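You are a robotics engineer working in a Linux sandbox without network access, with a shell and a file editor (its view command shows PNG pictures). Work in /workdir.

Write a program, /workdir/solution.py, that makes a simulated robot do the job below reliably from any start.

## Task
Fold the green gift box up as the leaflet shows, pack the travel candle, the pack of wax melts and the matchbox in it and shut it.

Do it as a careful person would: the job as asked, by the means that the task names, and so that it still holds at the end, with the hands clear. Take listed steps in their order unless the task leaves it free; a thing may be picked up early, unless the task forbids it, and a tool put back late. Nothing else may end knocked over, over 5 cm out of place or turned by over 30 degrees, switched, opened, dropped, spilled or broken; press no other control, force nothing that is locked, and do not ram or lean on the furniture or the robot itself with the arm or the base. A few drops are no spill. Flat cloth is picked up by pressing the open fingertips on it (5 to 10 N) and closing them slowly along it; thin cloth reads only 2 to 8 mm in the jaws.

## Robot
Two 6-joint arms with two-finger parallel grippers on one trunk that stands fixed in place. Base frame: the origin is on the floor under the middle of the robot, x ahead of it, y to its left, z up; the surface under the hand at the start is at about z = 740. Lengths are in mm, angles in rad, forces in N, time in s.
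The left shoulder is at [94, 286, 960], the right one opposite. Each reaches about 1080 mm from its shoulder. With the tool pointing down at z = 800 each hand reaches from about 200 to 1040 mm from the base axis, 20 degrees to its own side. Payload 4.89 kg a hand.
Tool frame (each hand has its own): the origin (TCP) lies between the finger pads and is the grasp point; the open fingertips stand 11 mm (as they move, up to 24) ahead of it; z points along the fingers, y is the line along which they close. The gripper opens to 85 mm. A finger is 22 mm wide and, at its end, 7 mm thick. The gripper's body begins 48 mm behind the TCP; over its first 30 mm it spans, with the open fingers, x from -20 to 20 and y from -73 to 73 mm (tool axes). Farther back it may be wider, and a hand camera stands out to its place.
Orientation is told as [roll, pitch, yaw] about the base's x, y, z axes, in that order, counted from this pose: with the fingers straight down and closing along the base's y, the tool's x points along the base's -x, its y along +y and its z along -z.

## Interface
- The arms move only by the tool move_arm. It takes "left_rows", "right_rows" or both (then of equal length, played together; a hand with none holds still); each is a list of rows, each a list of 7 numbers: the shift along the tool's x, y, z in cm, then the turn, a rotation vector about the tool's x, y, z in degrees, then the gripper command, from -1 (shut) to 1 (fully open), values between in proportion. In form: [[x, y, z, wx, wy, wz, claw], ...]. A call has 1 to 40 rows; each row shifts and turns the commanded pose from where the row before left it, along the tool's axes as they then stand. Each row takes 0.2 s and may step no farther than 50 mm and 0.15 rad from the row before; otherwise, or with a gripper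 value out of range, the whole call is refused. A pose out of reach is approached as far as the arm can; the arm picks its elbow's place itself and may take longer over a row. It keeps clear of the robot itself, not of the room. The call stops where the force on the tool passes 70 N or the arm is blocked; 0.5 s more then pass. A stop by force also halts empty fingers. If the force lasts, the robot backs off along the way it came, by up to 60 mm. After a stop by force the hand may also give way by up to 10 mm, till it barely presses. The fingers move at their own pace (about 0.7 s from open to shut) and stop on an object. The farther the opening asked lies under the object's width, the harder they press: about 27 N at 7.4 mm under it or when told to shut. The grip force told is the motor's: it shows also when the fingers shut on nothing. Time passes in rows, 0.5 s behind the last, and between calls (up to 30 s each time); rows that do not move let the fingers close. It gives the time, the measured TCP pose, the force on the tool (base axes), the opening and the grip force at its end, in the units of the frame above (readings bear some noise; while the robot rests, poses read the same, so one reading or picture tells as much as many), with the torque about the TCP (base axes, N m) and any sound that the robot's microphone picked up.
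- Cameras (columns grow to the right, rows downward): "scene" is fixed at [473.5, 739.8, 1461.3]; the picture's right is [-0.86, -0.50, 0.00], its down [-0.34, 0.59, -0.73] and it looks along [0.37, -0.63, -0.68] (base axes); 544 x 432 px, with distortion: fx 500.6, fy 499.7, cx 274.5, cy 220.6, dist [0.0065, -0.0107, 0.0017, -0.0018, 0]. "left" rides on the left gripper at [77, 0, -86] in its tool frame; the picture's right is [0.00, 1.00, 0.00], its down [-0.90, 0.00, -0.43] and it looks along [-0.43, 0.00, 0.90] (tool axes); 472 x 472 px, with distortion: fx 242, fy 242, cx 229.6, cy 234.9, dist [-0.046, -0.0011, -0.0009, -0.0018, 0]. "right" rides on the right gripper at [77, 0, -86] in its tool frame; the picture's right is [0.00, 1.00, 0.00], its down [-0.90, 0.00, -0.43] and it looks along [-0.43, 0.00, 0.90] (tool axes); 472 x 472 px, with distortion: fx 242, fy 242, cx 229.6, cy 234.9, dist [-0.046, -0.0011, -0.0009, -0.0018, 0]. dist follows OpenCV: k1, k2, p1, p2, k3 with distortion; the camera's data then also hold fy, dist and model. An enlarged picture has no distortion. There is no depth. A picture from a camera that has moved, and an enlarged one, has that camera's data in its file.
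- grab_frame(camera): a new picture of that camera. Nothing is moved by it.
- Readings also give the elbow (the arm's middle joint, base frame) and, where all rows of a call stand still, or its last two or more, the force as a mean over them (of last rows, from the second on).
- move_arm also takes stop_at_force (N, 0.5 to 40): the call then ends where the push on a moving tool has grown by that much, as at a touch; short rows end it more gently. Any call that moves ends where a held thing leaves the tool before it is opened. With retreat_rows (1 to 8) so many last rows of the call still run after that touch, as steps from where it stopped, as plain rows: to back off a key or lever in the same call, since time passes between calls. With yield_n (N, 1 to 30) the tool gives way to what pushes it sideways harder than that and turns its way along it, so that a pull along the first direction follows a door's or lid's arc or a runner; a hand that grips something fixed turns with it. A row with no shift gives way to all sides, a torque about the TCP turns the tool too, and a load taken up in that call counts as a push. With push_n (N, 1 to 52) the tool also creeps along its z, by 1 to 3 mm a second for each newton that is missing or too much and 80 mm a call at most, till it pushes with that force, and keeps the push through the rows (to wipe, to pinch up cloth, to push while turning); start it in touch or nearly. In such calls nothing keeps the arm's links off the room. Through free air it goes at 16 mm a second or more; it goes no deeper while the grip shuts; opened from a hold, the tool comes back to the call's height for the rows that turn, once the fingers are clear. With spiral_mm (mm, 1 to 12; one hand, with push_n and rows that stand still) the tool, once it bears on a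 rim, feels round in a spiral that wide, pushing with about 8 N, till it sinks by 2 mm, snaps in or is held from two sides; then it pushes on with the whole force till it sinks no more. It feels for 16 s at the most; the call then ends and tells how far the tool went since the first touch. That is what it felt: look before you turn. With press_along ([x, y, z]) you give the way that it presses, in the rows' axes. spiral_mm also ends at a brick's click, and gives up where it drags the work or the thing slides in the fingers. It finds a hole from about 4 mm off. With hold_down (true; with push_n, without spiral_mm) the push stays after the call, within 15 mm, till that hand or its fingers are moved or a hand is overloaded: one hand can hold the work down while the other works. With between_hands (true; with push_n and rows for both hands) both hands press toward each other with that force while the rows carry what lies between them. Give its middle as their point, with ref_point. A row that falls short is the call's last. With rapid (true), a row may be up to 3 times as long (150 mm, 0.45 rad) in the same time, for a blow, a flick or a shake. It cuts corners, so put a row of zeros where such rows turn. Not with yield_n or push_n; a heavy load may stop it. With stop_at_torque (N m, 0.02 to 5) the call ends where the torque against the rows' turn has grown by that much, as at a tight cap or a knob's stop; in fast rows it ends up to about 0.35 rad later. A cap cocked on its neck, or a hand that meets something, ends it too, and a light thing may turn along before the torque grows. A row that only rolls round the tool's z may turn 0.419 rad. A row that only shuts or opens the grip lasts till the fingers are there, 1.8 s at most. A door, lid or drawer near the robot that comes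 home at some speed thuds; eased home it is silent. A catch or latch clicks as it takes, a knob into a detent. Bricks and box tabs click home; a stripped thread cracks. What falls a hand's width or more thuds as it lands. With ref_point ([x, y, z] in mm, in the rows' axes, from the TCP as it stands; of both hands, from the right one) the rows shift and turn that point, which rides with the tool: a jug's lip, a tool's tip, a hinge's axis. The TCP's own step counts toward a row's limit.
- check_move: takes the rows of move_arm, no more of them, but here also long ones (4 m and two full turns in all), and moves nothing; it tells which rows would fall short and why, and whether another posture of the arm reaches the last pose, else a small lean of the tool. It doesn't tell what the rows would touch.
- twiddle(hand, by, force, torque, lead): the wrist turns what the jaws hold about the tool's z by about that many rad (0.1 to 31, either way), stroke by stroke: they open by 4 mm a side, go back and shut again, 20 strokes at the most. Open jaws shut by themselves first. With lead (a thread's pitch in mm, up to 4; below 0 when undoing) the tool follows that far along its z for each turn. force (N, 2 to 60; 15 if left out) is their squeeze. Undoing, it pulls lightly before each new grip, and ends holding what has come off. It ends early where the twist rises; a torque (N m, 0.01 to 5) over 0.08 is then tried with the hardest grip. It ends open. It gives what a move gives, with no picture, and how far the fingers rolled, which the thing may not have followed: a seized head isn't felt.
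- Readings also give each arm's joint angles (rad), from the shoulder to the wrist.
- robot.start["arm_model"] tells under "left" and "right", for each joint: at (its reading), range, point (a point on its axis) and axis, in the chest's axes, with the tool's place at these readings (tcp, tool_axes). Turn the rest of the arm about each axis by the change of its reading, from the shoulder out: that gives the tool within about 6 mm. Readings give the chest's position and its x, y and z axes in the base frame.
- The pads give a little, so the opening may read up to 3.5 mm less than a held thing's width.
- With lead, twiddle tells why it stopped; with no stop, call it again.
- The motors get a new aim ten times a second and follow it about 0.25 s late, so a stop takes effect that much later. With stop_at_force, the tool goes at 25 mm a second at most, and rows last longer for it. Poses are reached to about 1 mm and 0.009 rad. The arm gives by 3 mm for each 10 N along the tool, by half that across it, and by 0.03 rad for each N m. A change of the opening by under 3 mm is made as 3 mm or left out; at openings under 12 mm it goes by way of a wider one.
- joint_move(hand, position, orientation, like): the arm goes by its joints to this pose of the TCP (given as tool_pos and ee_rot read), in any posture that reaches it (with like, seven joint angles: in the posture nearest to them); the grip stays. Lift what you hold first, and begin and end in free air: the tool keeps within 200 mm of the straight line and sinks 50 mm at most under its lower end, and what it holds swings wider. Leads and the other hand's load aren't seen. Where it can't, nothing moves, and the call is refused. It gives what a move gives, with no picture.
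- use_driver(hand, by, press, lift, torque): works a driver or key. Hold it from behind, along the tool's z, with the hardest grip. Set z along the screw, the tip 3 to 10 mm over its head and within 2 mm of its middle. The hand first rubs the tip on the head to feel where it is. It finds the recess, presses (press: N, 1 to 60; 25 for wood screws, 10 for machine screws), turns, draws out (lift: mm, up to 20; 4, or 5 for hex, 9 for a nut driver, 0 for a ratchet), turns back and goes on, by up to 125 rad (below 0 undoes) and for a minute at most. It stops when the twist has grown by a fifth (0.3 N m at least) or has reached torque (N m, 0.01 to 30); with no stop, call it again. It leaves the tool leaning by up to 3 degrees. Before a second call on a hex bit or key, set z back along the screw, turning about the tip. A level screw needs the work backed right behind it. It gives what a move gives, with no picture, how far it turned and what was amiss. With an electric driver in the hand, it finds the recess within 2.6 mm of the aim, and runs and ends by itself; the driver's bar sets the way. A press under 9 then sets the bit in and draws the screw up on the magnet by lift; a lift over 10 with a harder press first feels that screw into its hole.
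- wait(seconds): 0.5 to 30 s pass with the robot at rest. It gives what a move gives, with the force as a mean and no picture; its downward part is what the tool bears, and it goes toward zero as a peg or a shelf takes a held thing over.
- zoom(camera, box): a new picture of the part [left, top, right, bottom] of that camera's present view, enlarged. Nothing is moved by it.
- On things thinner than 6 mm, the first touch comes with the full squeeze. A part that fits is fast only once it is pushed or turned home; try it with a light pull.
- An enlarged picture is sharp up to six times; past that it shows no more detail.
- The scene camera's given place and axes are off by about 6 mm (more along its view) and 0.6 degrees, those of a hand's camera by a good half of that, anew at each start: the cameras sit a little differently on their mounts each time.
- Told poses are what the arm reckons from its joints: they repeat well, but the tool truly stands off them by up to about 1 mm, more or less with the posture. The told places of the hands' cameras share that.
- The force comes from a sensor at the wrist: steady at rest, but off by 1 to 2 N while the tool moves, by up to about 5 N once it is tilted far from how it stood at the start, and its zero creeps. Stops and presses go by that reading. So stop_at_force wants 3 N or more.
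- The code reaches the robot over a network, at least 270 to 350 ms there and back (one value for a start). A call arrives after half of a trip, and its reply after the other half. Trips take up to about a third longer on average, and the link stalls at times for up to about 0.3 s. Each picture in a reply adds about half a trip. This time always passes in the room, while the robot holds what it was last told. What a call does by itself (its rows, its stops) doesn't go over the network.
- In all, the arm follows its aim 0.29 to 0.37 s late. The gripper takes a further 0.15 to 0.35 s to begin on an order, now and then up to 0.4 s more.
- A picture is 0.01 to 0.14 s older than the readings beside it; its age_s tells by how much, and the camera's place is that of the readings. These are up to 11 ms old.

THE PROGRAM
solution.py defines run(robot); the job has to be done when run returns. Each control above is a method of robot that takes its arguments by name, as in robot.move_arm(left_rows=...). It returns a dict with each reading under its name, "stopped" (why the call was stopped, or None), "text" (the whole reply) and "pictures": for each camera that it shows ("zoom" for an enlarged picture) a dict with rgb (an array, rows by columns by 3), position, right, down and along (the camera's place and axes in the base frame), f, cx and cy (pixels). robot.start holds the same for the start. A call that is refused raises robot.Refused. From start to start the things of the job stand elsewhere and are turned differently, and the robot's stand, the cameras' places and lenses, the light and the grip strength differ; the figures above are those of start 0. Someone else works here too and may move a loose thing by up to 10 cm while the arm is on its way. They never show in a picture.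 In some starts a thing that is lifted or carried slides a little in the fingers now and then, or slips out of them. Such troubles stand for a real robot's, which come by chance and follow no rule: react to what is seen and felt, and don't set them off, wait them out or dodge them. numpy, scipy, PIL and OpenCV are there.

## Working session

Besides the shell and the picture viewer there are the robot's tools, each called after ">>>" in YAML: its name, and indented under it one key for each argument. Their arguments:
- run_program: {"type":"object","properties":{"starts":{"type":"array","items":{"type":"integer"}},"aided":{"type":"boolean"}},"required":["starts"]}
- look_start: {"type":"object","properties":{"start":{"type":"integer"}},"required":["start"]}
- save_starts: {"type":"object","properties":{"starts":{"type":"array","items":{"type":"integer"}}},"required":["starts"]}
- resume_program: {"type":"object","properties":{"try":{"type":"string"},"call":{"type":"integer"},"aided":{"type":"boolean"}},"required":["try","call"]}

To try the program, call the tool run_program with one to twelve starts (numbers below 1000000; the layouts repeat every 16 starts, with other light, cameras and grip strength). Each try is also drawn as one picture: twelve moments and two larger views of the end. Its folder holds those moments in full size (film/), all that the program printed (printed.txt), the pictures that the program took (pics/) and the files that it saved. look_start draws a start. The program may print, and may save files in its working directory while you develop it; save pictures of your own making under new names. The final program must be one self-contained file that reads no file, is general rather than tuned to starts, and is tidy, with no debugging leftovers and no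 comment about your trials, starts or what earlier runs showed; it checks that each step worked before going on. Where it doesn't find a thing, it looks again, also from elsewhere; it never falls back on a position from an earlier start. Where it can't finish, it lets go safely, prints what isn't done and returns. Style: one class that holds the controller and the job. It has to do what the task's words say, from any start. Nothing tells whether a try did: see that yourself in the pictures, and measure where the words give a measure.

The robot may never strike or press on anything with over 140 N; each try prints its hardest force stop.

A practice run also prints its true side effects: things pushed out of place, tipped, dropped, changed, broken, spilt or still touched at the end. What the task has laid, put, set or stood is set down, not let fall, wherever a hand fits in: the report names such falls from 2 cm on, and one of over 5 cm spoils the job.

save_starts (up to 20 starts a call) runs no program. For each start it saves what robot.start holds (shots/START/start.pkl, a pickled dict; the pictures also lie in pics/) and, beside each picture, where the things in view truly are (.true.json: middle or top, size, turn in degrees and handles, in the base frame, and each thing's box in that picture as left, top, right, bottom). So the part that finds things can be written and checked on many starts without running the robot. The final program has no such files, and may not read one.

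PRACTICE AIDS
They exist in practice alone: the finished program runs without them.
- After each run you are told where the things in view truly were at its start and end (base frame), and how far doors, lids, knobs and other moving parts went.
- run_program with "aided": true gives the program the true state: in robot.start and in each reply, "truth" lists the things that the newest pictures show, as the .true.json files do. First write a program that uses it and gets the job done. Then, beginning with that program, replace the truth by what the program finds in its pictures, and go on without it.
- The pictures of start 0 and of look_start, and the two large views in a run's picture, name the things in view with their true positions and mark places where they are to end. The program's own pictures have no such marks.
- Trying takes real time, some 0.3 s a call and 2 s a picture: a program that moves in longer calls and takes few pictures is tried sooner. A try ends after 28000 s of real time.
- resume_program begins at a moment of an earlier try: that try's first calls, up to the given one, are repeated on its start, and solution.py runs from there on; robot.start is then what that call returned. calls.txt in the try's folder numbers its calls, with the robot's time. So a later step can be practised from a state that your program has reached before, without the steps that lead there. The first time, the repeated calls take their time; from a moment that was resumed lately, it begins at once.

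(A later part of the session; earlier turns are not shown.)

View /workdir/runs/054_start408/film.png

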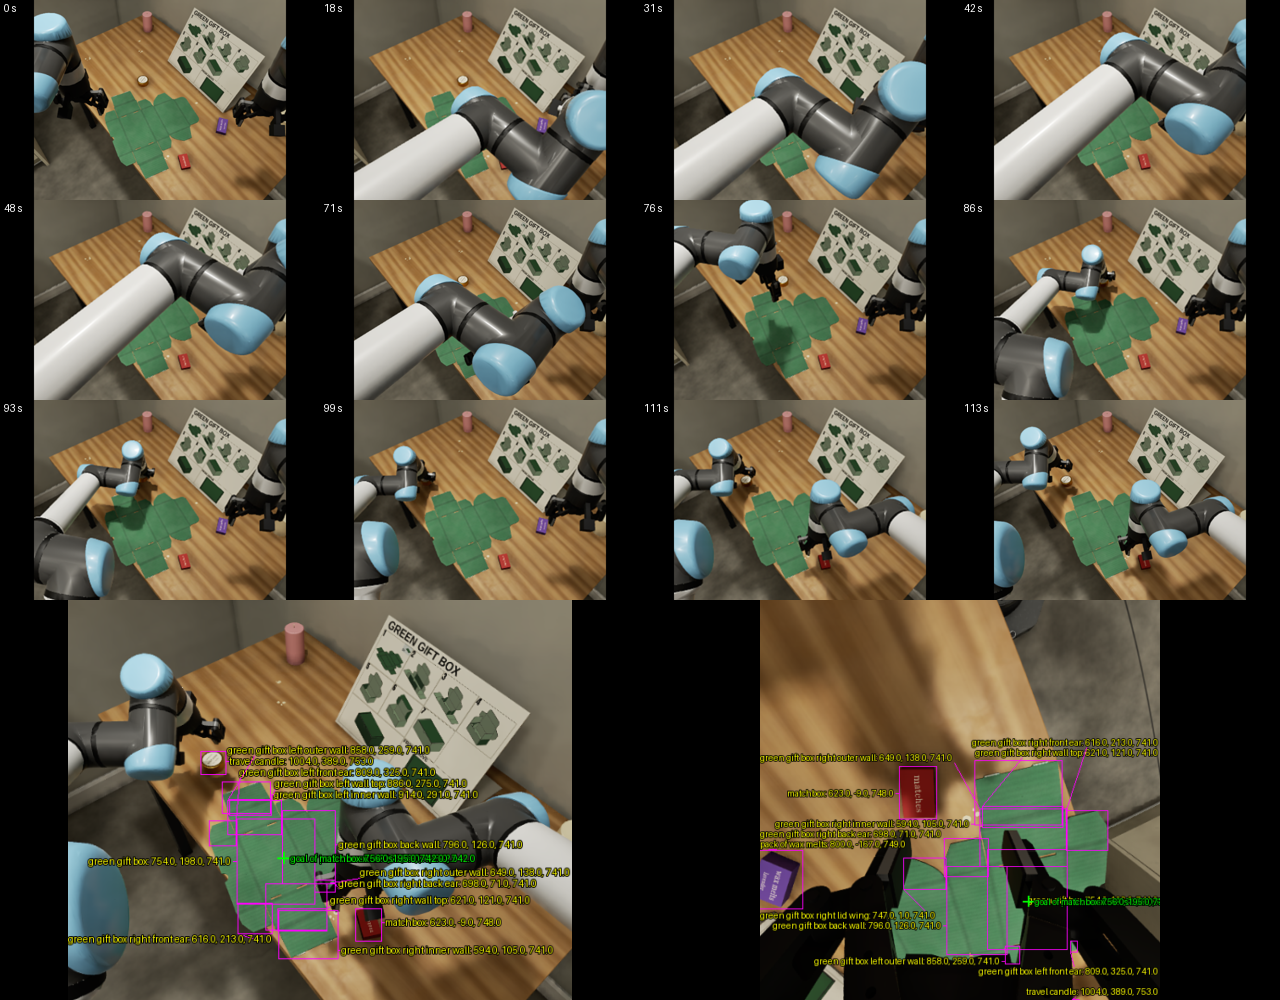

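```bash
cd /workdir; ls; wc -l parts/*.py job.py
```

```text
__pycache__
build
dev.py
dev_solution.py
drop_solution.py
drops.txt
ed.py
edgecheck.py
endsheet.py
fake.py
geo.py
good_040.py
good_045.py
good_048.py
good_049.py
good_052.py
job.py
lg
lib.py
old
ovl.py
parts
pics
ps.py
rfake.py
runs
scan.py
sheet
shots
sm
solution.py
stages.py
start0
takes.py
   334 parts/a_head.py
   254 parts/b_paths.py
   232 parts/c_move.py
   342 parts/d_see.py
    72 parts/e_plan.py
   283 parts/f_things.py
   346 parts/g_fold.py
    38 parts/z_run.py
  1895 job.py
  3796 total
```

```bash
cd /workdir; cat parts/a_head.py parts/b_paths.py
```

```text
"""Folds a roll-end gift box from its flat blank, packs three things in it and shuts it."""
import itertools
import re

import cv2
import numpy as np
from scipy.optimize import least_squares
from scipy.spatial import cKDTree
from scipy.spatial.transform import Rotation

HANDS = ("left", "right")
SIDE = {"left": -1, "right": 1}
OTHER = {"left": "right", "right": "left"}
TOOL_DOWN = np.diag([-1.0, 1.0, -1.0])
X, Y, UP = np.eye(3)
TABLE_Z = 740.0
# The upper corner of the kitchen counter, with some margin, from the near left corner of the table's top.
COUNTER = np.array([177.0, -328.0, 185.0])

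# The left arm; the right one is its mirror image.
ARM_BASE, UPPER_ARM, FOREARM, NECK, HAND = np.array([60.0, 420.0, 960.0]), 425.0, 392.0, 100.0, 242.0
SHOULDER_INSET, FOREARM_INSET, WRIST_INSET = 138.0, 7.0, 134.0
JOINT_LOW, JOINT_HIGH = np.array([[-2.9, -1.6, 0.22, -1.1, 0.3, -3.0], [2.9, 1.9, 2.75, 4.7, 2.84, 3.0]])
LEVERS = np.array([850.0, 850.0, 600.0, 300.0, 270.0, 100.0])
HAND_CAMERA = np.array([77.0, 0.0, -86.0])
# Where the parts begin in the row of balls that encloses an arm.
FIRST_WRIST_BALL, FIRST_HAND_BALL, FIRST_GRIPPER_BALL, FIRST_FINGER_BALL = 17, 24, 30, 38

# The things in packing order: length, width, height, where each is set down and how far it is then pushed aside.
CANDLE, MELTS, MATCHBOX = "travel candle", "pack of wax melts", "matchbox"
THINGS = {
    CANDLE: dict(size=(56, 56, 26), place=(18, 12), push=(27, 5), bite=11, offset=0),
    MELTS: dict(size=(72, 40, 18), place=(-26, 4), push=(-26, 0), bite=11, offset=0),
    MATCHBOX: dict(size=(56, 36, 17), place=(-4, -14), push=None, bite=9, offset=4),
}
# The diameter of the white label on the candle's lid.
LABEL = 47.0

# The box, in its own frame: origin under the middle of its floor, x to the right, y towards the lid.
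CARD = 1.5
HALF_X, HALF_Y = 90.7, 53.6
EAR_X, WING_X, RIM = 88.4, 82.5, 4.7
LID_Y, TUCK_Y, BALANCE_Y = 113.6, 218.1, 57.0
OVERHANG, KNEE = 28.0, 32.0
STAGES = ("edge", "tipping", "ears", "first wall", "second wall", "packing", "closing")
# What a place costs the plan if it leaves an arm next to no room.
TIGHT = 15
OPEN_BOX = {"front": 90, "back": 90, **{f"{hand} {panel}": 90 for hand in HANDS
                                        for panel in ("outer", "rim", "inner", "front ear", "back ear")}}


def both_halves(half):
    return half + [(-x, y) for x, y in reversed(half)]


def strip(x0, y0, x1, y1):
    return [(x0, -y0), (x1, -y1), (x1, y1), (x0, y0)]


def blank_panels():
    """For each panel of the flat blank: the panel it hangs on, a point on its crease, the way it points, its outline."""
    ear = [(EAR_X, 56.5), (133, 56.5), (137, 60), (137, 97.5), (113.5, 111.5), (EAR_X, 112.5)]
    wing = [(WING_X, 114.5), (95, 118), (105, 123.5), (122, 141), (135.5, 159), (135.5, 195), (WING_X, 214)]
    tuck = [(78.5, TUCK_Y), (78.5, 252), (76, 262), (68, 270.5), (57, 273.5)]
    panels = {
        "floor": (None, (0, 0), (0, 1), both_halves([(HALF_X, -HALF_Y), (HALF_X, HALF_Y)])),
        "front": ("floor", (0, -HALF_Y), (0, -1), both_halves([(EAR_X, -HALF_Y), (EAR_X, -113), (10, -113), (7, -105)])),
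        "back": ("floor", (0, HALF_Y), (0, 1), both_halves([(EAR_X, HALF_Y), (EAR_X, LID_Y)])),
        "lid": ("back", (0, LID_Y), (0, 1), both_halves([(83.5, LID_Y), (83.5, TUCK_Y)])),
        "tuck": ("lid", (0, TUCK_Y), (0, 1), both_halves(tuck)),
    }
    for hand, side in SIDE.items():
        for name, parent, crease, outline in [
                ("front ear", "front", EAR_X, [(x, -y) for x, y in ear]), ("back ear", "back", EAR_X, ear),
                ("outer", "floor", HALF_X, strip(HALF_X, 54.5, 150.8, 54.5)),
                ("rim", hand + " outer", 150.8, strip(150.8, 54.5, 155.5, 52)),
                ("inner", hand + " rim", 155.5, strip(155.5, 51.5, 215, 48.5)), ("wing", "lid", WING_X, wing)]:
            panels[f"{hand} {name}"] = parent, (side * crease, 0), (side, 0), [(side * x, y) for x, y in outline]
    return panels


PANELS = blank_panels()


def vec(*values):
    return np.array(values, float)


def unit(v):
    return np.asarray(v, float) / np.linalg.norm(v, axis=-1, keepdims=True)


def dot(a, b):
    return np.sum(a * b, axis=-1)


def sin(degrees):
    return np.sin(np.radians(degrees))


def cos(degrees):
    return np.cos(np.radians(degrees))


def wrap(degrees):
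    return (degrees + 180) % 360 - 180


def turn(axis, degrees):
    return cv2.Rodrigues(unit(axis) * np.radians(degrees))[0]


def rigid(position=(0, 0, 0), axes=np.eye(3)):
    pose = np.eye(4)
    pose[:3, :3], pose[:3, 3] = axes, position
    return pose


def flat(x, y, heading=0.0, z=0.0):
    return rigid((x, y, z), turn(UP, heading))


def hinge(point, axis, degrees):
    """The motion that turns space about a line."""
    axes = turn(axis, degrees)
    return rigid(np.asarray(point, float) - axes @ point, axes)


def carry(pose, points):
    return np.asarray(points, float) @ pose[:3, :3].T + pose[:3, 3]


def within(frame, pose):
    """A pose as seen from a frame."""
    return np.linalg.solve(frame, pose)


def shifted(pose, by):
    return rigid(by) @ pose


def backed(pose, by):
    return pose @ rigid((0, 0, -by))


def heading_of(pose):
    return np.degrees(np.arctan2(pose[1, 0], pose[0, 0]))


def gap(a, b):
    return np.linalg.norm(a[:3, 3] - b[:3, 3])


def turn_between(a, b):
    return Rotation.from_matrix(a[:3, :3].T @ b[:3, :3]).as_rotvec()


def blend(a, b, share):
    return rigid(a[:3, 3] + share * (b[:3, 3] - a[:3, 3]), a[:3, :3] @ cv2.Rodrigues(share * turn_between(a, b))[0])


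def tip_ahead(opening):
    """How far the fingertips stand ahead of the tool's origin."""
    return np.interp(opening, [0, 20, 40, 60, 85], [24, 24, 22.2, 18.6, 11])


def tool(tip, along, camera, opening=0.0, finger=None):
    """The tool pose that points along `along`, camera to the side of `camera`, with `tip` between the
    fingertips or, given `finger`, at the inner edge of the fingertip that lies on that side."""
    z = unit(along)
    x = unit(np.asarray(camera, float) - z * (z @ camera))
    y = np.cross(z, x)
    origin = np.asarray(tip, float) - tip_ahead(opening) * z
    if finger is not None:
        origin = origin - np.sign(y @ finger) * y * opening / 2
    return rigid(origin, np.column_stack([x, y, z]))


def touching(panel, spot, along, camera):
    """The pose of a shut hand whose fingertips touch the outer face of a panel at `spot` (as on the flat blank)."""
    pose = tool((0, 0, 0), along, camera)
    corners = carry(pose, [(x * sx, y * sy, z) for sx in (-1, 1) for sy in (-1, 1)
                           for x, y, z in ((11, 0, 24), (11, 5.8, 24), (7, 13, 17.5))])
    inward = panel[:3, 2]
    depth = corners @ inward
    weights = np.exp((depth - depth.max()) / 2.5)
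    contact = weights @ corners / weights.sum()
    contact += inward * (depth.max() - contact @ inward)
    return shifted(pose, carry(panel, (*spot, 0)) - contact)


def folded(name, angles):
    """Where a panel of the flat blank goes when the creases stand at `angles`."""
    parent, crease, (dx, dy), _ = PANELS[name]
    if parent is None:
        return np.eye(4)
    return folded(parent, angles) @ hinge((*crease, CARD / 2), (dy, -dx, 0), angles.get(name, 0.0))


def outline_of(name):
    return np.array([(x, y, CARD / 2) for x, y in PANELS[name][3]])


def edge_points(name, spacing):
    """Points along a panel's outline, and the outline's direction at each."""
    points, ways, corners = [], [], outline_of(name)
    for a, b in zip(corners, np.roll(corners, -1, 0)):
        count = max(1, round(np.linalg.norm(b - a) / spacing))
        points += [a + (b - a) * (k + 0.5) / count for k in range(count)]
        ways += [unit(b - a)] * count
    return np.array(points), np.array(ways)


def face_points(name):
    """Points all over a panel."""
    edge = edge_points(name, 12)[0]
    return np.vstack([edge.mean(0) + share * (edge - edge.mean(0)) for share in (1.0, 0.7, 0.35)])


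EDGES = {name: edge_points(name, 5) for name in PANELS}
FACES = {name: face_points(name) for name in PANELS}


def card_points(angles):
    return np.vstack([carry(folded(name, angles), points) for name, points in FACES.items()])


def top_points(name):
    """Points all over a thing's top, in the frame of its middle."""
    points = grid(np.linspace(-0.5, 0.5, 11), np.linspace(-0.5, 0.5, 11), 0.5).reshape(-1, 3)
    if name == CANDLE:
        points[:, :2] *= 0.5 / np.maximum(0.5, np.hypot(*points[:, :2].T))[:, None]
    return points * THINGS[name]["size"]


def solve_arm(hand, poses):
    """The elbow-up joint angles for tool poses; a row of NaN for a pose out of reach."""
    poses = np.reshape(poses, (-1, 4, 4)) * vec(1, -SIDE[hand], 1, 1)[:, None]
    x, z = poses[:, :3, 0], poses[:, :3, 2]
    wrist = poses[:, :3, 3] - HAND * z - ARM_BASE
    with np.errstate(invalid="ignore"):
        bearing = np.arctan2(wrist[:, 1], wrist[:, 0]) + np.arcsin(WRIST_INSET / np.hypot(wrist[:, 0], wrist[:, 1]))
        out = np.outer(np.cos(bearing), X) + np.outer(np.sin(bearing), Y)
        across = np.cross(UP, out)
        neck = unit(np.cross(z, across))
        far, high = dot(wrist - NECK * neck, out), (wrist - NECK * neck)[:, 2]
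        elbow = np.arccos((far ** 2 + high ** 2 - UPPER_ARM ** 2 - FOREARM ** 2) / (2 * UPPER_ARM * FOREARM))
        shoulder = np.arctan2(far, high) - np.arctan2(FOREARM * np.sin(elbow), UPPER_ARM + FOREARM * np.cos(elbow))
        joints = np.column_stack([-bearing, shoulder, elbow, shoulder + elbow + np.arctan2(neck[:, 2], dot(neck, out)),
                                  np.arccos(-dot(z, across)), np.arctan2(dot(np.cross(neck, x), z), -dot(neck, x))])
    joints[~((joints > JOINT_LOW) & (joints < JOINT_HIGH)).all(1)] = np.nan
    return joints


def place_arm(hand, joints, opening=85.0):
    """The tool poses at these joint angles, and for each the balls (x, y, z, radius) that enclose the arm."""
    bearing, shoulder, elbow, pitch, tilt, roll = np.reshape(joints, (-1, 6)).T[:, :, None]
    out = np.cos(bearing) * X - np.sin(bearing) * Y
    across = np.cross(UP, out)
    start = ARM_BASE - SHOULDER_INSET * across
    bend = start + UPPER_ARM * (np.sin(shoulder) * out + np.cos(shoulder) * UP)
    inner_bend = bend + (SHOULDER_INSET - FOREARM_INSET) * across
    end = inner_bend + FOREARM * (np.sin(shoulder + elbow) * out + np.cos(shoulder + elbow) * UP)
    nape = end - (WRIST_INSET - FOREARM_INSET) * across
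    neck = np.cos(pitch - shoulder - elbow) * out + np.sin(pitch - shoulder - elbow) * UP
    z = np.sin(tilt) * np.cross(across, neck) - np.cos(tilt) * across
    x = np.sin(roll) * np.cross(z, neck) - np.cos(roll) * neck
    y, tcp = np.cross(z, x), nape + NECK * neck + HAND * z
    links = [(start, bend, 62, 6), (bend - 20 * across, inner_bend, 62, 3), (inner_bend, end, 48, 8),
             (end + 15 * across, nape, 45, 4), (nape - 20 * neck, nape + NECK * neck, 45, 3),
             (tcp - 275 * z, tcp - 100 * z, 43, 6), (tcp - 35 * x - 102 * z, tcp + 78 * x - 100 * z, 24, 4),
             (tcp - 50 * y - 66 * z, tcp + 50 * y - 66 * z, 25, 4)]
    for way in (-1, 1):
        tip = tcp + way * (opening / 2 + 3) * y + (tip_ahead(opening) - 10) * z
        links.append((tip, tip + way * 7 * y - 42 * z, 13, 3))
    mirror = vec(1, -SIDE[hand], 1)
    balls = np.concatenate([np.dstack([np.linspace(a, b, count, axis=1) * mirror, np.full((len(a), count), radius)])
                            for a, b, radius, count in links], axis=1)
    poses = np.tile(np.eye(4), (len(tcp), 1, 1))
    poses[:, :3] = np.stack([x * mirror, np.cross(z * mirror, x * mirror), z * mirror, tcp * mirror], axis=2)
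    return poses, balls


def swept(hand, poses):
    """The balls that enclose the arm at any of these tool poses."""
    balls = place_arm(hand, solve_arm(hand, poses))[1].reshape(-1, 4)
    return balls[~np.isnan(balls[:, 0])]


def as_balls(points, radius):
    return np.c_[points, np.full(len(points), radius)]


def room_between(balls, others):
    """For each posture of an arm, the least distance to any of the other balls."""
    others = np.reshape(others, (-1, 4))
    apart = np.linalg.norm(balls[:, :, None, :3] - others[:, :3], axis=3) - balls[:, :, None, 3] - others[:, 3]
    return apart.min(axis=(1, 2))


def reachable(hand, poses):
    return not np.isnan(solve_arm(hand, poses)).any()


def camera_pose(picture):
    return rigid(picture["position"], np.column_stack([picture[axis] for axis in ("right", "down", "along")]))


def is_card(colour):
    return (colour[..., 0] < -0.17) & (colour[..., 1] < -0.08)


def is_wood(colour):
    red, blue, value = np.moveaxis(colour, -1, 0)
    return (red > 0) & (red < 0.6) & (blue < -0.25) & (value > 30) & (red - blue > np.interp(value, [80, 180], [0.6, 0.42]))


def is_thing(name, colour, shade):
    """The melts are purple, the matchbox is red, and the candle tin has a white label on top. In the shade all is
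    darker and warmer."""
    red, blue, value = np.moveaxis(colour, -1, 0)
    if name == MELTS:
        return (red > 0.08) & (blue > 0.18 - shade) & (value > 40 - 50 * shade)
    if name == MATCHBOX:
        return (red > 0.58 + shade / 2) & (blue > -0.5 - shade) & (red + blue > 0.3) & (value > 50 - 80 * shade)
    return (red > -0.09) & (red < 0.17 + shade) & (blue > -0.27 - shade) & (blue < 0.11) & (value > 105 - 250 * shade)


def grid(xs, ys, z=0.0):
    return np.dstack([*np.meshgrid(xs, ys), np.full((len(ys), len(xs)), z)])


def disc(radius):
    return cv2.getStructuringElement(cv2.MORPH_ELLIPSE, (2 * round(radius) + 1,) * 2)


# Hand poses in the box's frame.

def table_pin(hand, panel):
    """Shut fingertips just over the floor or the tuck flap of the flat card, the hand leaning to its own side."""
    x, y, lean = {"floor": (55, 22, -0.2), "tuck": (62, 255, 0.3)}[panel]
    return tool((SIDE[hand] * x, y, 7), (-0.8 * SIDE[hand], -lean, -1), -Y)


def front_grip(hand, angle=90.0, tipped=0.0):
    """The hand holds the front wall at `angle`, with the floor `tipped` about its back crease."""
    side = SIDE[hand]
    grip = tool((35 * side, -HALF_Y - 23, CARD / 2), (-side * sin(25), cos(25), 0), side * X)
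    return hinge((0, HALF_Y, CARD / 2), -X, tipped) @ folded("front", {"front": angle}) @ grip


def tipping_path(hand):
    """The floor is tipped over until the back crease is folded far enough to stay up."""
    return [shifted(front_grip(hand, 50 - 68 * tipped / 140, tipped), (1 + sin(tipped)) * UP) for tipped in range(0, 141, 10)]


def ear_path(hand, wall):
    """The fingertips sweep an ear round to 160 degrees, from where it springs back to a right angle."""
    side, way = SIDE[hand], {"front": -1, "back": 1}[wall]
    name, path = f"{hand} {wall} ear", []
    for angle in range(-35, 161, 15):
        if wall == "back":
            # The hand turns its narrow side to the lid's wing, which swings forward with the back wall.
            stand, lean = 60, np.interp(angle, [0, 80, 130, 160], [0.1, -0.65, -0.65, -0.55])
            out, roll = np.interp(angle, [70, 130], [1.15, 0.8]), np.interp(angle, [15, 120], [0, 85])
        else:
            stand, lean, out, roll = 90, np.interp(angle, [0, 160], [0.2, -0.1]), 0.45, 0
        panel = folded(name, {wall: stand, name: angle})
        pose = touching(panel, (side * (EAR_X + 36), way * (HALF_Y + 26)), (-side * out, -way * lean, -1),
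                        (side * cos(roll), -sin(roll), 0))
        path.append(shifted(pose, UP * max(0.0, 17 - carry(pose, (0, 0, 24))[2])))
    return [shifted(path[0], (side * 50, 0, 40) if wall == "back" else 70 * UP)] + path


def ear_grip(hand, angle):
    """The hand holds the back wall at `angle` by its ear."""
    side, name = SIDE[hand], hand + " back ear"
    grip = tool((side * (EAR_X + 22), HALF_Y + 26, CARD / 2), (-side * sin(34), -cos(34), 0), side * X)
    return folded(name, {"back": angle, name: 90}) @ grip


def tilting_motions(towards, swing):
    """The box is tilted over the crease of a side wall, which then stands off the table. A hand that would run out
    of reach swings the box round meanwhile."""
    side = SIDE[towards]
    return [flat(0, 0, -side * swing * share, 1) @ hinge((side * HALF_X, 0, 0), side * Y, 55 * share)
            for share in np.linspace(0, 1, 6)]


def side_wall_path(hand):
    """The fingertips go under the side wall and push it upright. They slide down it only once it is steep, or its
    edge would catch under the finger's knuckle."""
    side, path = SIDE[hand], []
    for outer, curl, spot in [(12, 0, 262), (12, 0, 200), (30, 2, 200), (48, 4, 200), (64, 8, 197), (76, 8, 184), (83, 3, 162),
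                              (88, 0, 142), (91, 0, 134)]:
        angles = {hand + " outer": outer, hand + " rim": curl, hand + " inner": curl}
        panel = folded(hand + (" inner" if spot > 155 else " outer"), angles)
        path.append(touching(panel, (side * spot, 0), (-side * sin(48), 0, -cos(48)), -Y))
    path[0][2, 3] = path[1][2, 3] = path[1][2, 3] + 3
    return path


def rolling_path(hand):
    """Poses and openings: one finger rolls the inner wall over while the other backs the outer wall."""
    side, path = SIDE[hand], []
    for outer, curl in [(42, 0), (56, 2), (70, 12), (82, 22), (88, 30)] + [(90, c) for c in (38, 45, 52, 59, 66, 72)]:
        angles = {hand + " outer": outer, hand + " rim": curl, hand + " inner": curl}
        tip = carry(folded(hand + " inner", angles), (side * np.interp(curl, [45, 60], [199, 204]), -4, 0))
        tilt = np.interp(curl, [45, 72], [48, 0])
        opening = max((HALF_X + CARD / 2 - side * tip[0]) / cos(tilt), 58 if curl < 45 else 0)
        path.append((tool(tip, (-side * sin(tilt), 0, -cos(tilt)), -Y, opening, UP - side * X), opening))
    return path


def pinching_path(hand):
    """The jaws bring the inner wall against the outer one. Pushed higher up, it would jam on the floor."""
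    side = SIDE[hand]
    return [(tool((side * (HALF_X + CARD / 2), -4, height), -UP, -Y, opening, side * X), opening)
            for opening, height in ((29, 14.5), (24, 11.5), (20, 10), (16, 10), (12, 10.5), (6, 11.5))]


def wall_grip(hand, height=26.0):
    """The hand holds a finished side wall."""
    return tool((SIDE[hand] * (HALF_X - RIM / 2), -12, height), (0, sin(22), -cos(22)), -Y)


def rim_press(hand):
    """The fingertips rest on a side wall's rim, over the inner wall."""
    side = SIDE[hand]
    return tool((side * (HALF_X - 3.2), -16, 62.5), (0, sin(8), -cos(8)), side * X)


def rim_hold(hand):
    """The fingertips rest on a side wall's outer edge and lean out, which leaves the lid room to pass."""
    side = SIDE[hand]
    return tool((side * (HALF_X + 6.2), -12, 59.2), (-side * sin(25), 0, -cos(25)), side * X)


def thing_grip(name, heading=0.0, lean=10.0):
    """Pose and opening of a hand that holds a thing, in the frame of the thing's middle. As they are left out,
    `heading` and `lean` give the grip for packing."""
    thing = THINGS[name]
    length, width, height = thing["size"]
    across = length if heading % 180 else width
    tip = (thing["offset"] * (across == width), 0, max(height - thing["bite"], 3 + 11 * abs(sin(lean))) - height / 2)
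    return flat(0, 0, heading) @ tool(tip, (-sin(lean), 0, -cos(lean)), X, across), across


def thing_grips(name, leans, step):
    return [thing_grip(name, heading, lean) for lean in leans for heading in range(0, 360, 30 if name == CANDLE else step)]


def moving_grips(name):
    return thing_grips(name, (0, 12, -15, 25, -28, -40), 90)


def packing_grips(name):
    return thing_grips(name, (10,), 180)


def packing_path(name, place):
    """The thing comes in over the front wall, under the lid's overhang, and down to its place."""
    x, y, z = place
    pose = flat(x, y, -90, CARD + THINGS[name]["size"][2] / 2) @ thing_grip(name)[0]
    return [shifted(pose, by) for by in ((0, -35 - y, 90), (0, -max(0, y), 62), (0, 0, z + 8), (0, 0, z))]


def pushing_path(name):
    """One open finger pushes the thing aside, while the hand tilts to keep the other clear of the wall."""
    thing = THINGS[name]
    (x, y), (dx, dy), (_, width, height) = thing["place"], thing["push"], thing["size"]
    side, lean = np.sign(dx), turn(X, 10)
    return [tool((x - side * (width / 2 + 3.5 * (tilt == 0)) + dx * share, y + dy * share,
                  CARD + height - thing["bite"] + 2 * share),
                 lean @ (side * sin(tilt) * X - cos(tilt) * UP), lean @ -Y, width + 7, -side * X)
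            for share, tilt in ((0, 0), (0, 9), (0.25, 16), (0.5, 22), (0.75, 27), (1, 31))]


def nudging_path(spot, height, shift):
    """Shut fingertips come in over the front wall, go down to a spot in the box and slide along."""
    x, y = spot
    tips = (x, -35, 105), (x, min(0, y), 75), (x, y, height), (x + shift[0], y + shift[1], height)
    return [tool(tip, (0, sin(10), -cos(10)), -Y) for tip in tips]


def packing_paths():
    return [np.array(packing_path(name, (*thing["place"], 0)) + (pushing_path(name) if thing["push"] else []))
            for name, thing in THINGS.items()]


def wing_path(hand):
    """The fingertips sweep a wing of the upright lid round, from where it springs back to a right angle."""
    side, name, path = SIDE[hand], hand + " wing", []
    for angle in range(-28, 153, 15):
        lean = np.interp(angle, [0, 60, 120], [0.4, -0.1, -0.7])
        path.append(touching(folded(name, {"back": 87, name: angle}), (side * (WING_X + 42), LID_Y + 48),
                             (-side * 1.2, -lean, -1), side * X))
    return [shifted(path[0], (side * 50, 0, 30))] + path


def tuck_fork(hand, lid, tuck):
    """The jaws straddle the tuck flap. Towards the end they reach its crease, where they push the lid back."""
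    spot = (SIDE[hand] * 45, TUCK_Y + np.interp(tuck, [0, 90], [20, 7]), CARD / 2)
    slope = max(27, 93 - lid - tuck)
    return tool(carry(folded("tuck", {"back": 87, "lid": lid, "tuck": tuck}), spot), (0, cos(slope), -sin(slope)), SIDE[hand] * X)


def tuck_path(hand, lid=0.0, tuck=0.0):
    """The jaws fold the tuck flap to a right angle, and bend the lid back meanwhile."""
    return [tuck_fork(hand, *angles) for angles in np.linspace((lid, tuck), (-24, 90), 8)]


def curling_path(hand, lid=0.0, tuck=55.0):
    """The front finger bears on the tuck flap, curls it against the lid's spring, and leads it down behind the front
    wall, while the rear finger takes the lid along."""
    path = []
    for lid, tuck, lean in ((lid, tuck, 5), (max(lid, 18), tuck + 4, 8), (max(lid, 30), 68, 10), (max(lid, 36), 80, 14),
                            (max(lid, 39), 95, 17), (41, 110, 15), (43, 120, 8), (51, 120, 16), (59, 120, 24), (66, 118, 32)):
        tip = carry(folded("tuck", {"back": 90, "lid": lid, "tuck": tuck}), (SIDE[hand] * 30, TUCK_Y + 30, 0))
        path.append(tool(tip, (0, sin(lean), -cos(lean)), SIDE[hand] * X, KNEE, -Y))
    return [shifted(path[0], 30 * UP)] + path


def lid_path(hand):
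    """The hand turns about its rear finger, so that the front one lifts off the tuck flap, and pushes the lid down."""
    path = []
    for lid, lean in ((67, 20), (68, 5), (69, -10), (70, -20), (78, -20), (86, -16)):
        tip = carry(folded("lid", {"back": 90, "lid": lid}), (SIDE[hand] * 30, TUCK_Y - 24, 0))
        path.append(tool(tip, (0, sin(lean), -cos(lean)), SIDE[hand] * X, KNEE, Y))
    return path


def poses_of(path):
    return np.array([step[0] if isinstance(step, tuple) else step for step in path])


def moved(frame, path):
    return [(frame @ step[0], step[1]) if isinstance(step, tuple) else frame @ step for step in path]


# What the two hands do at the same time, stage by stage, for choosing where the box is to lie.

def edge_stage(holder):
    grip, pin = front_grip(holder, 30), table_pin(OTHER[holder], "floor")
    return [{holder: [backed(grip, 45), grip, front_grip(holder, 50)], OTHER[holder]: [shifted(pin, 30 * UP), pin]}]


def tipping_stage(holder):
    pin = table_pin(OTHER[holder], "tuck")
    return [{holder: tipping_path(holder), OTHER[holder]: [shifted(pin, 30 * UP), pin]}]


def ear_stage(holder):
    scenes = [{holder: [front_grip(holder, 10, 80), front_grip(holder, 142)]},
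              {hand: [front_grip(hand), backed(front_grip(hand), 55)] for hand in HANDS}]
    return scenes + [{OTHER[hand]: [front_grip(OTHER[hand])], hand: ear_path(hand, "back") + ear_path(hand, "front")}
                     for hand in HANDS]


def first_wall_stage(hand, swing):
    other = OTHER[hand]
    return [{other: [motion @ front_grip(other) for motion in tilting_motions(hand, swing)]},
            {other: [front_grip(other)], hand: side_wall_path(hand)},
            {other: [backed(ear_grip(other, 62), 50), ear_grip(other, 62), ear_grip(other, 89)]},
            {other: [ear_grip(other, 89)], hand: rolling_path(hand) + [backed(wall_grip(hand), 55)]}]


def second_wall_stage(hand):
    other = OTHER[hand]
    return [{other: [motion @ wall_grip(other) for motion in tilting_motions(hand, 0)]},
            {other: [wall_grip(other)], hand: side_wall_path(hand) + rolling_path(hand)}]


def packing_stage(closer):
    holder = OTHER[closer]
    return [{closer: [backed(wall_grip(closer), 60), wall_grip(closer)], holder: wing_path(holder)},
            {holder: [wall_grip(holder)]}, *({closer: path} for path in packing_paths()),
            *({hand: [shifted(rim_press(hand), 30 * UP)]} for hand in HANDS)]


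def closing_stage(closer):
    holder = OTHER[closer]
    return [{holder: [backed(wall_grip(holder), 60), wall_grip(holder)],
             closer: wing_path(closer) + tuck_path(closer) + [backed(tuck_fork(closer, *angles), 50) for angles in ((0, 0), (8, 52))]},
            {holder: [shifted(rim_hold(holder), 40 * UP), rim_hold(holder)],
             closer: curling_path(closer) + lid_path(closer)}, {closer: [wall_grip(closer)]}]
```

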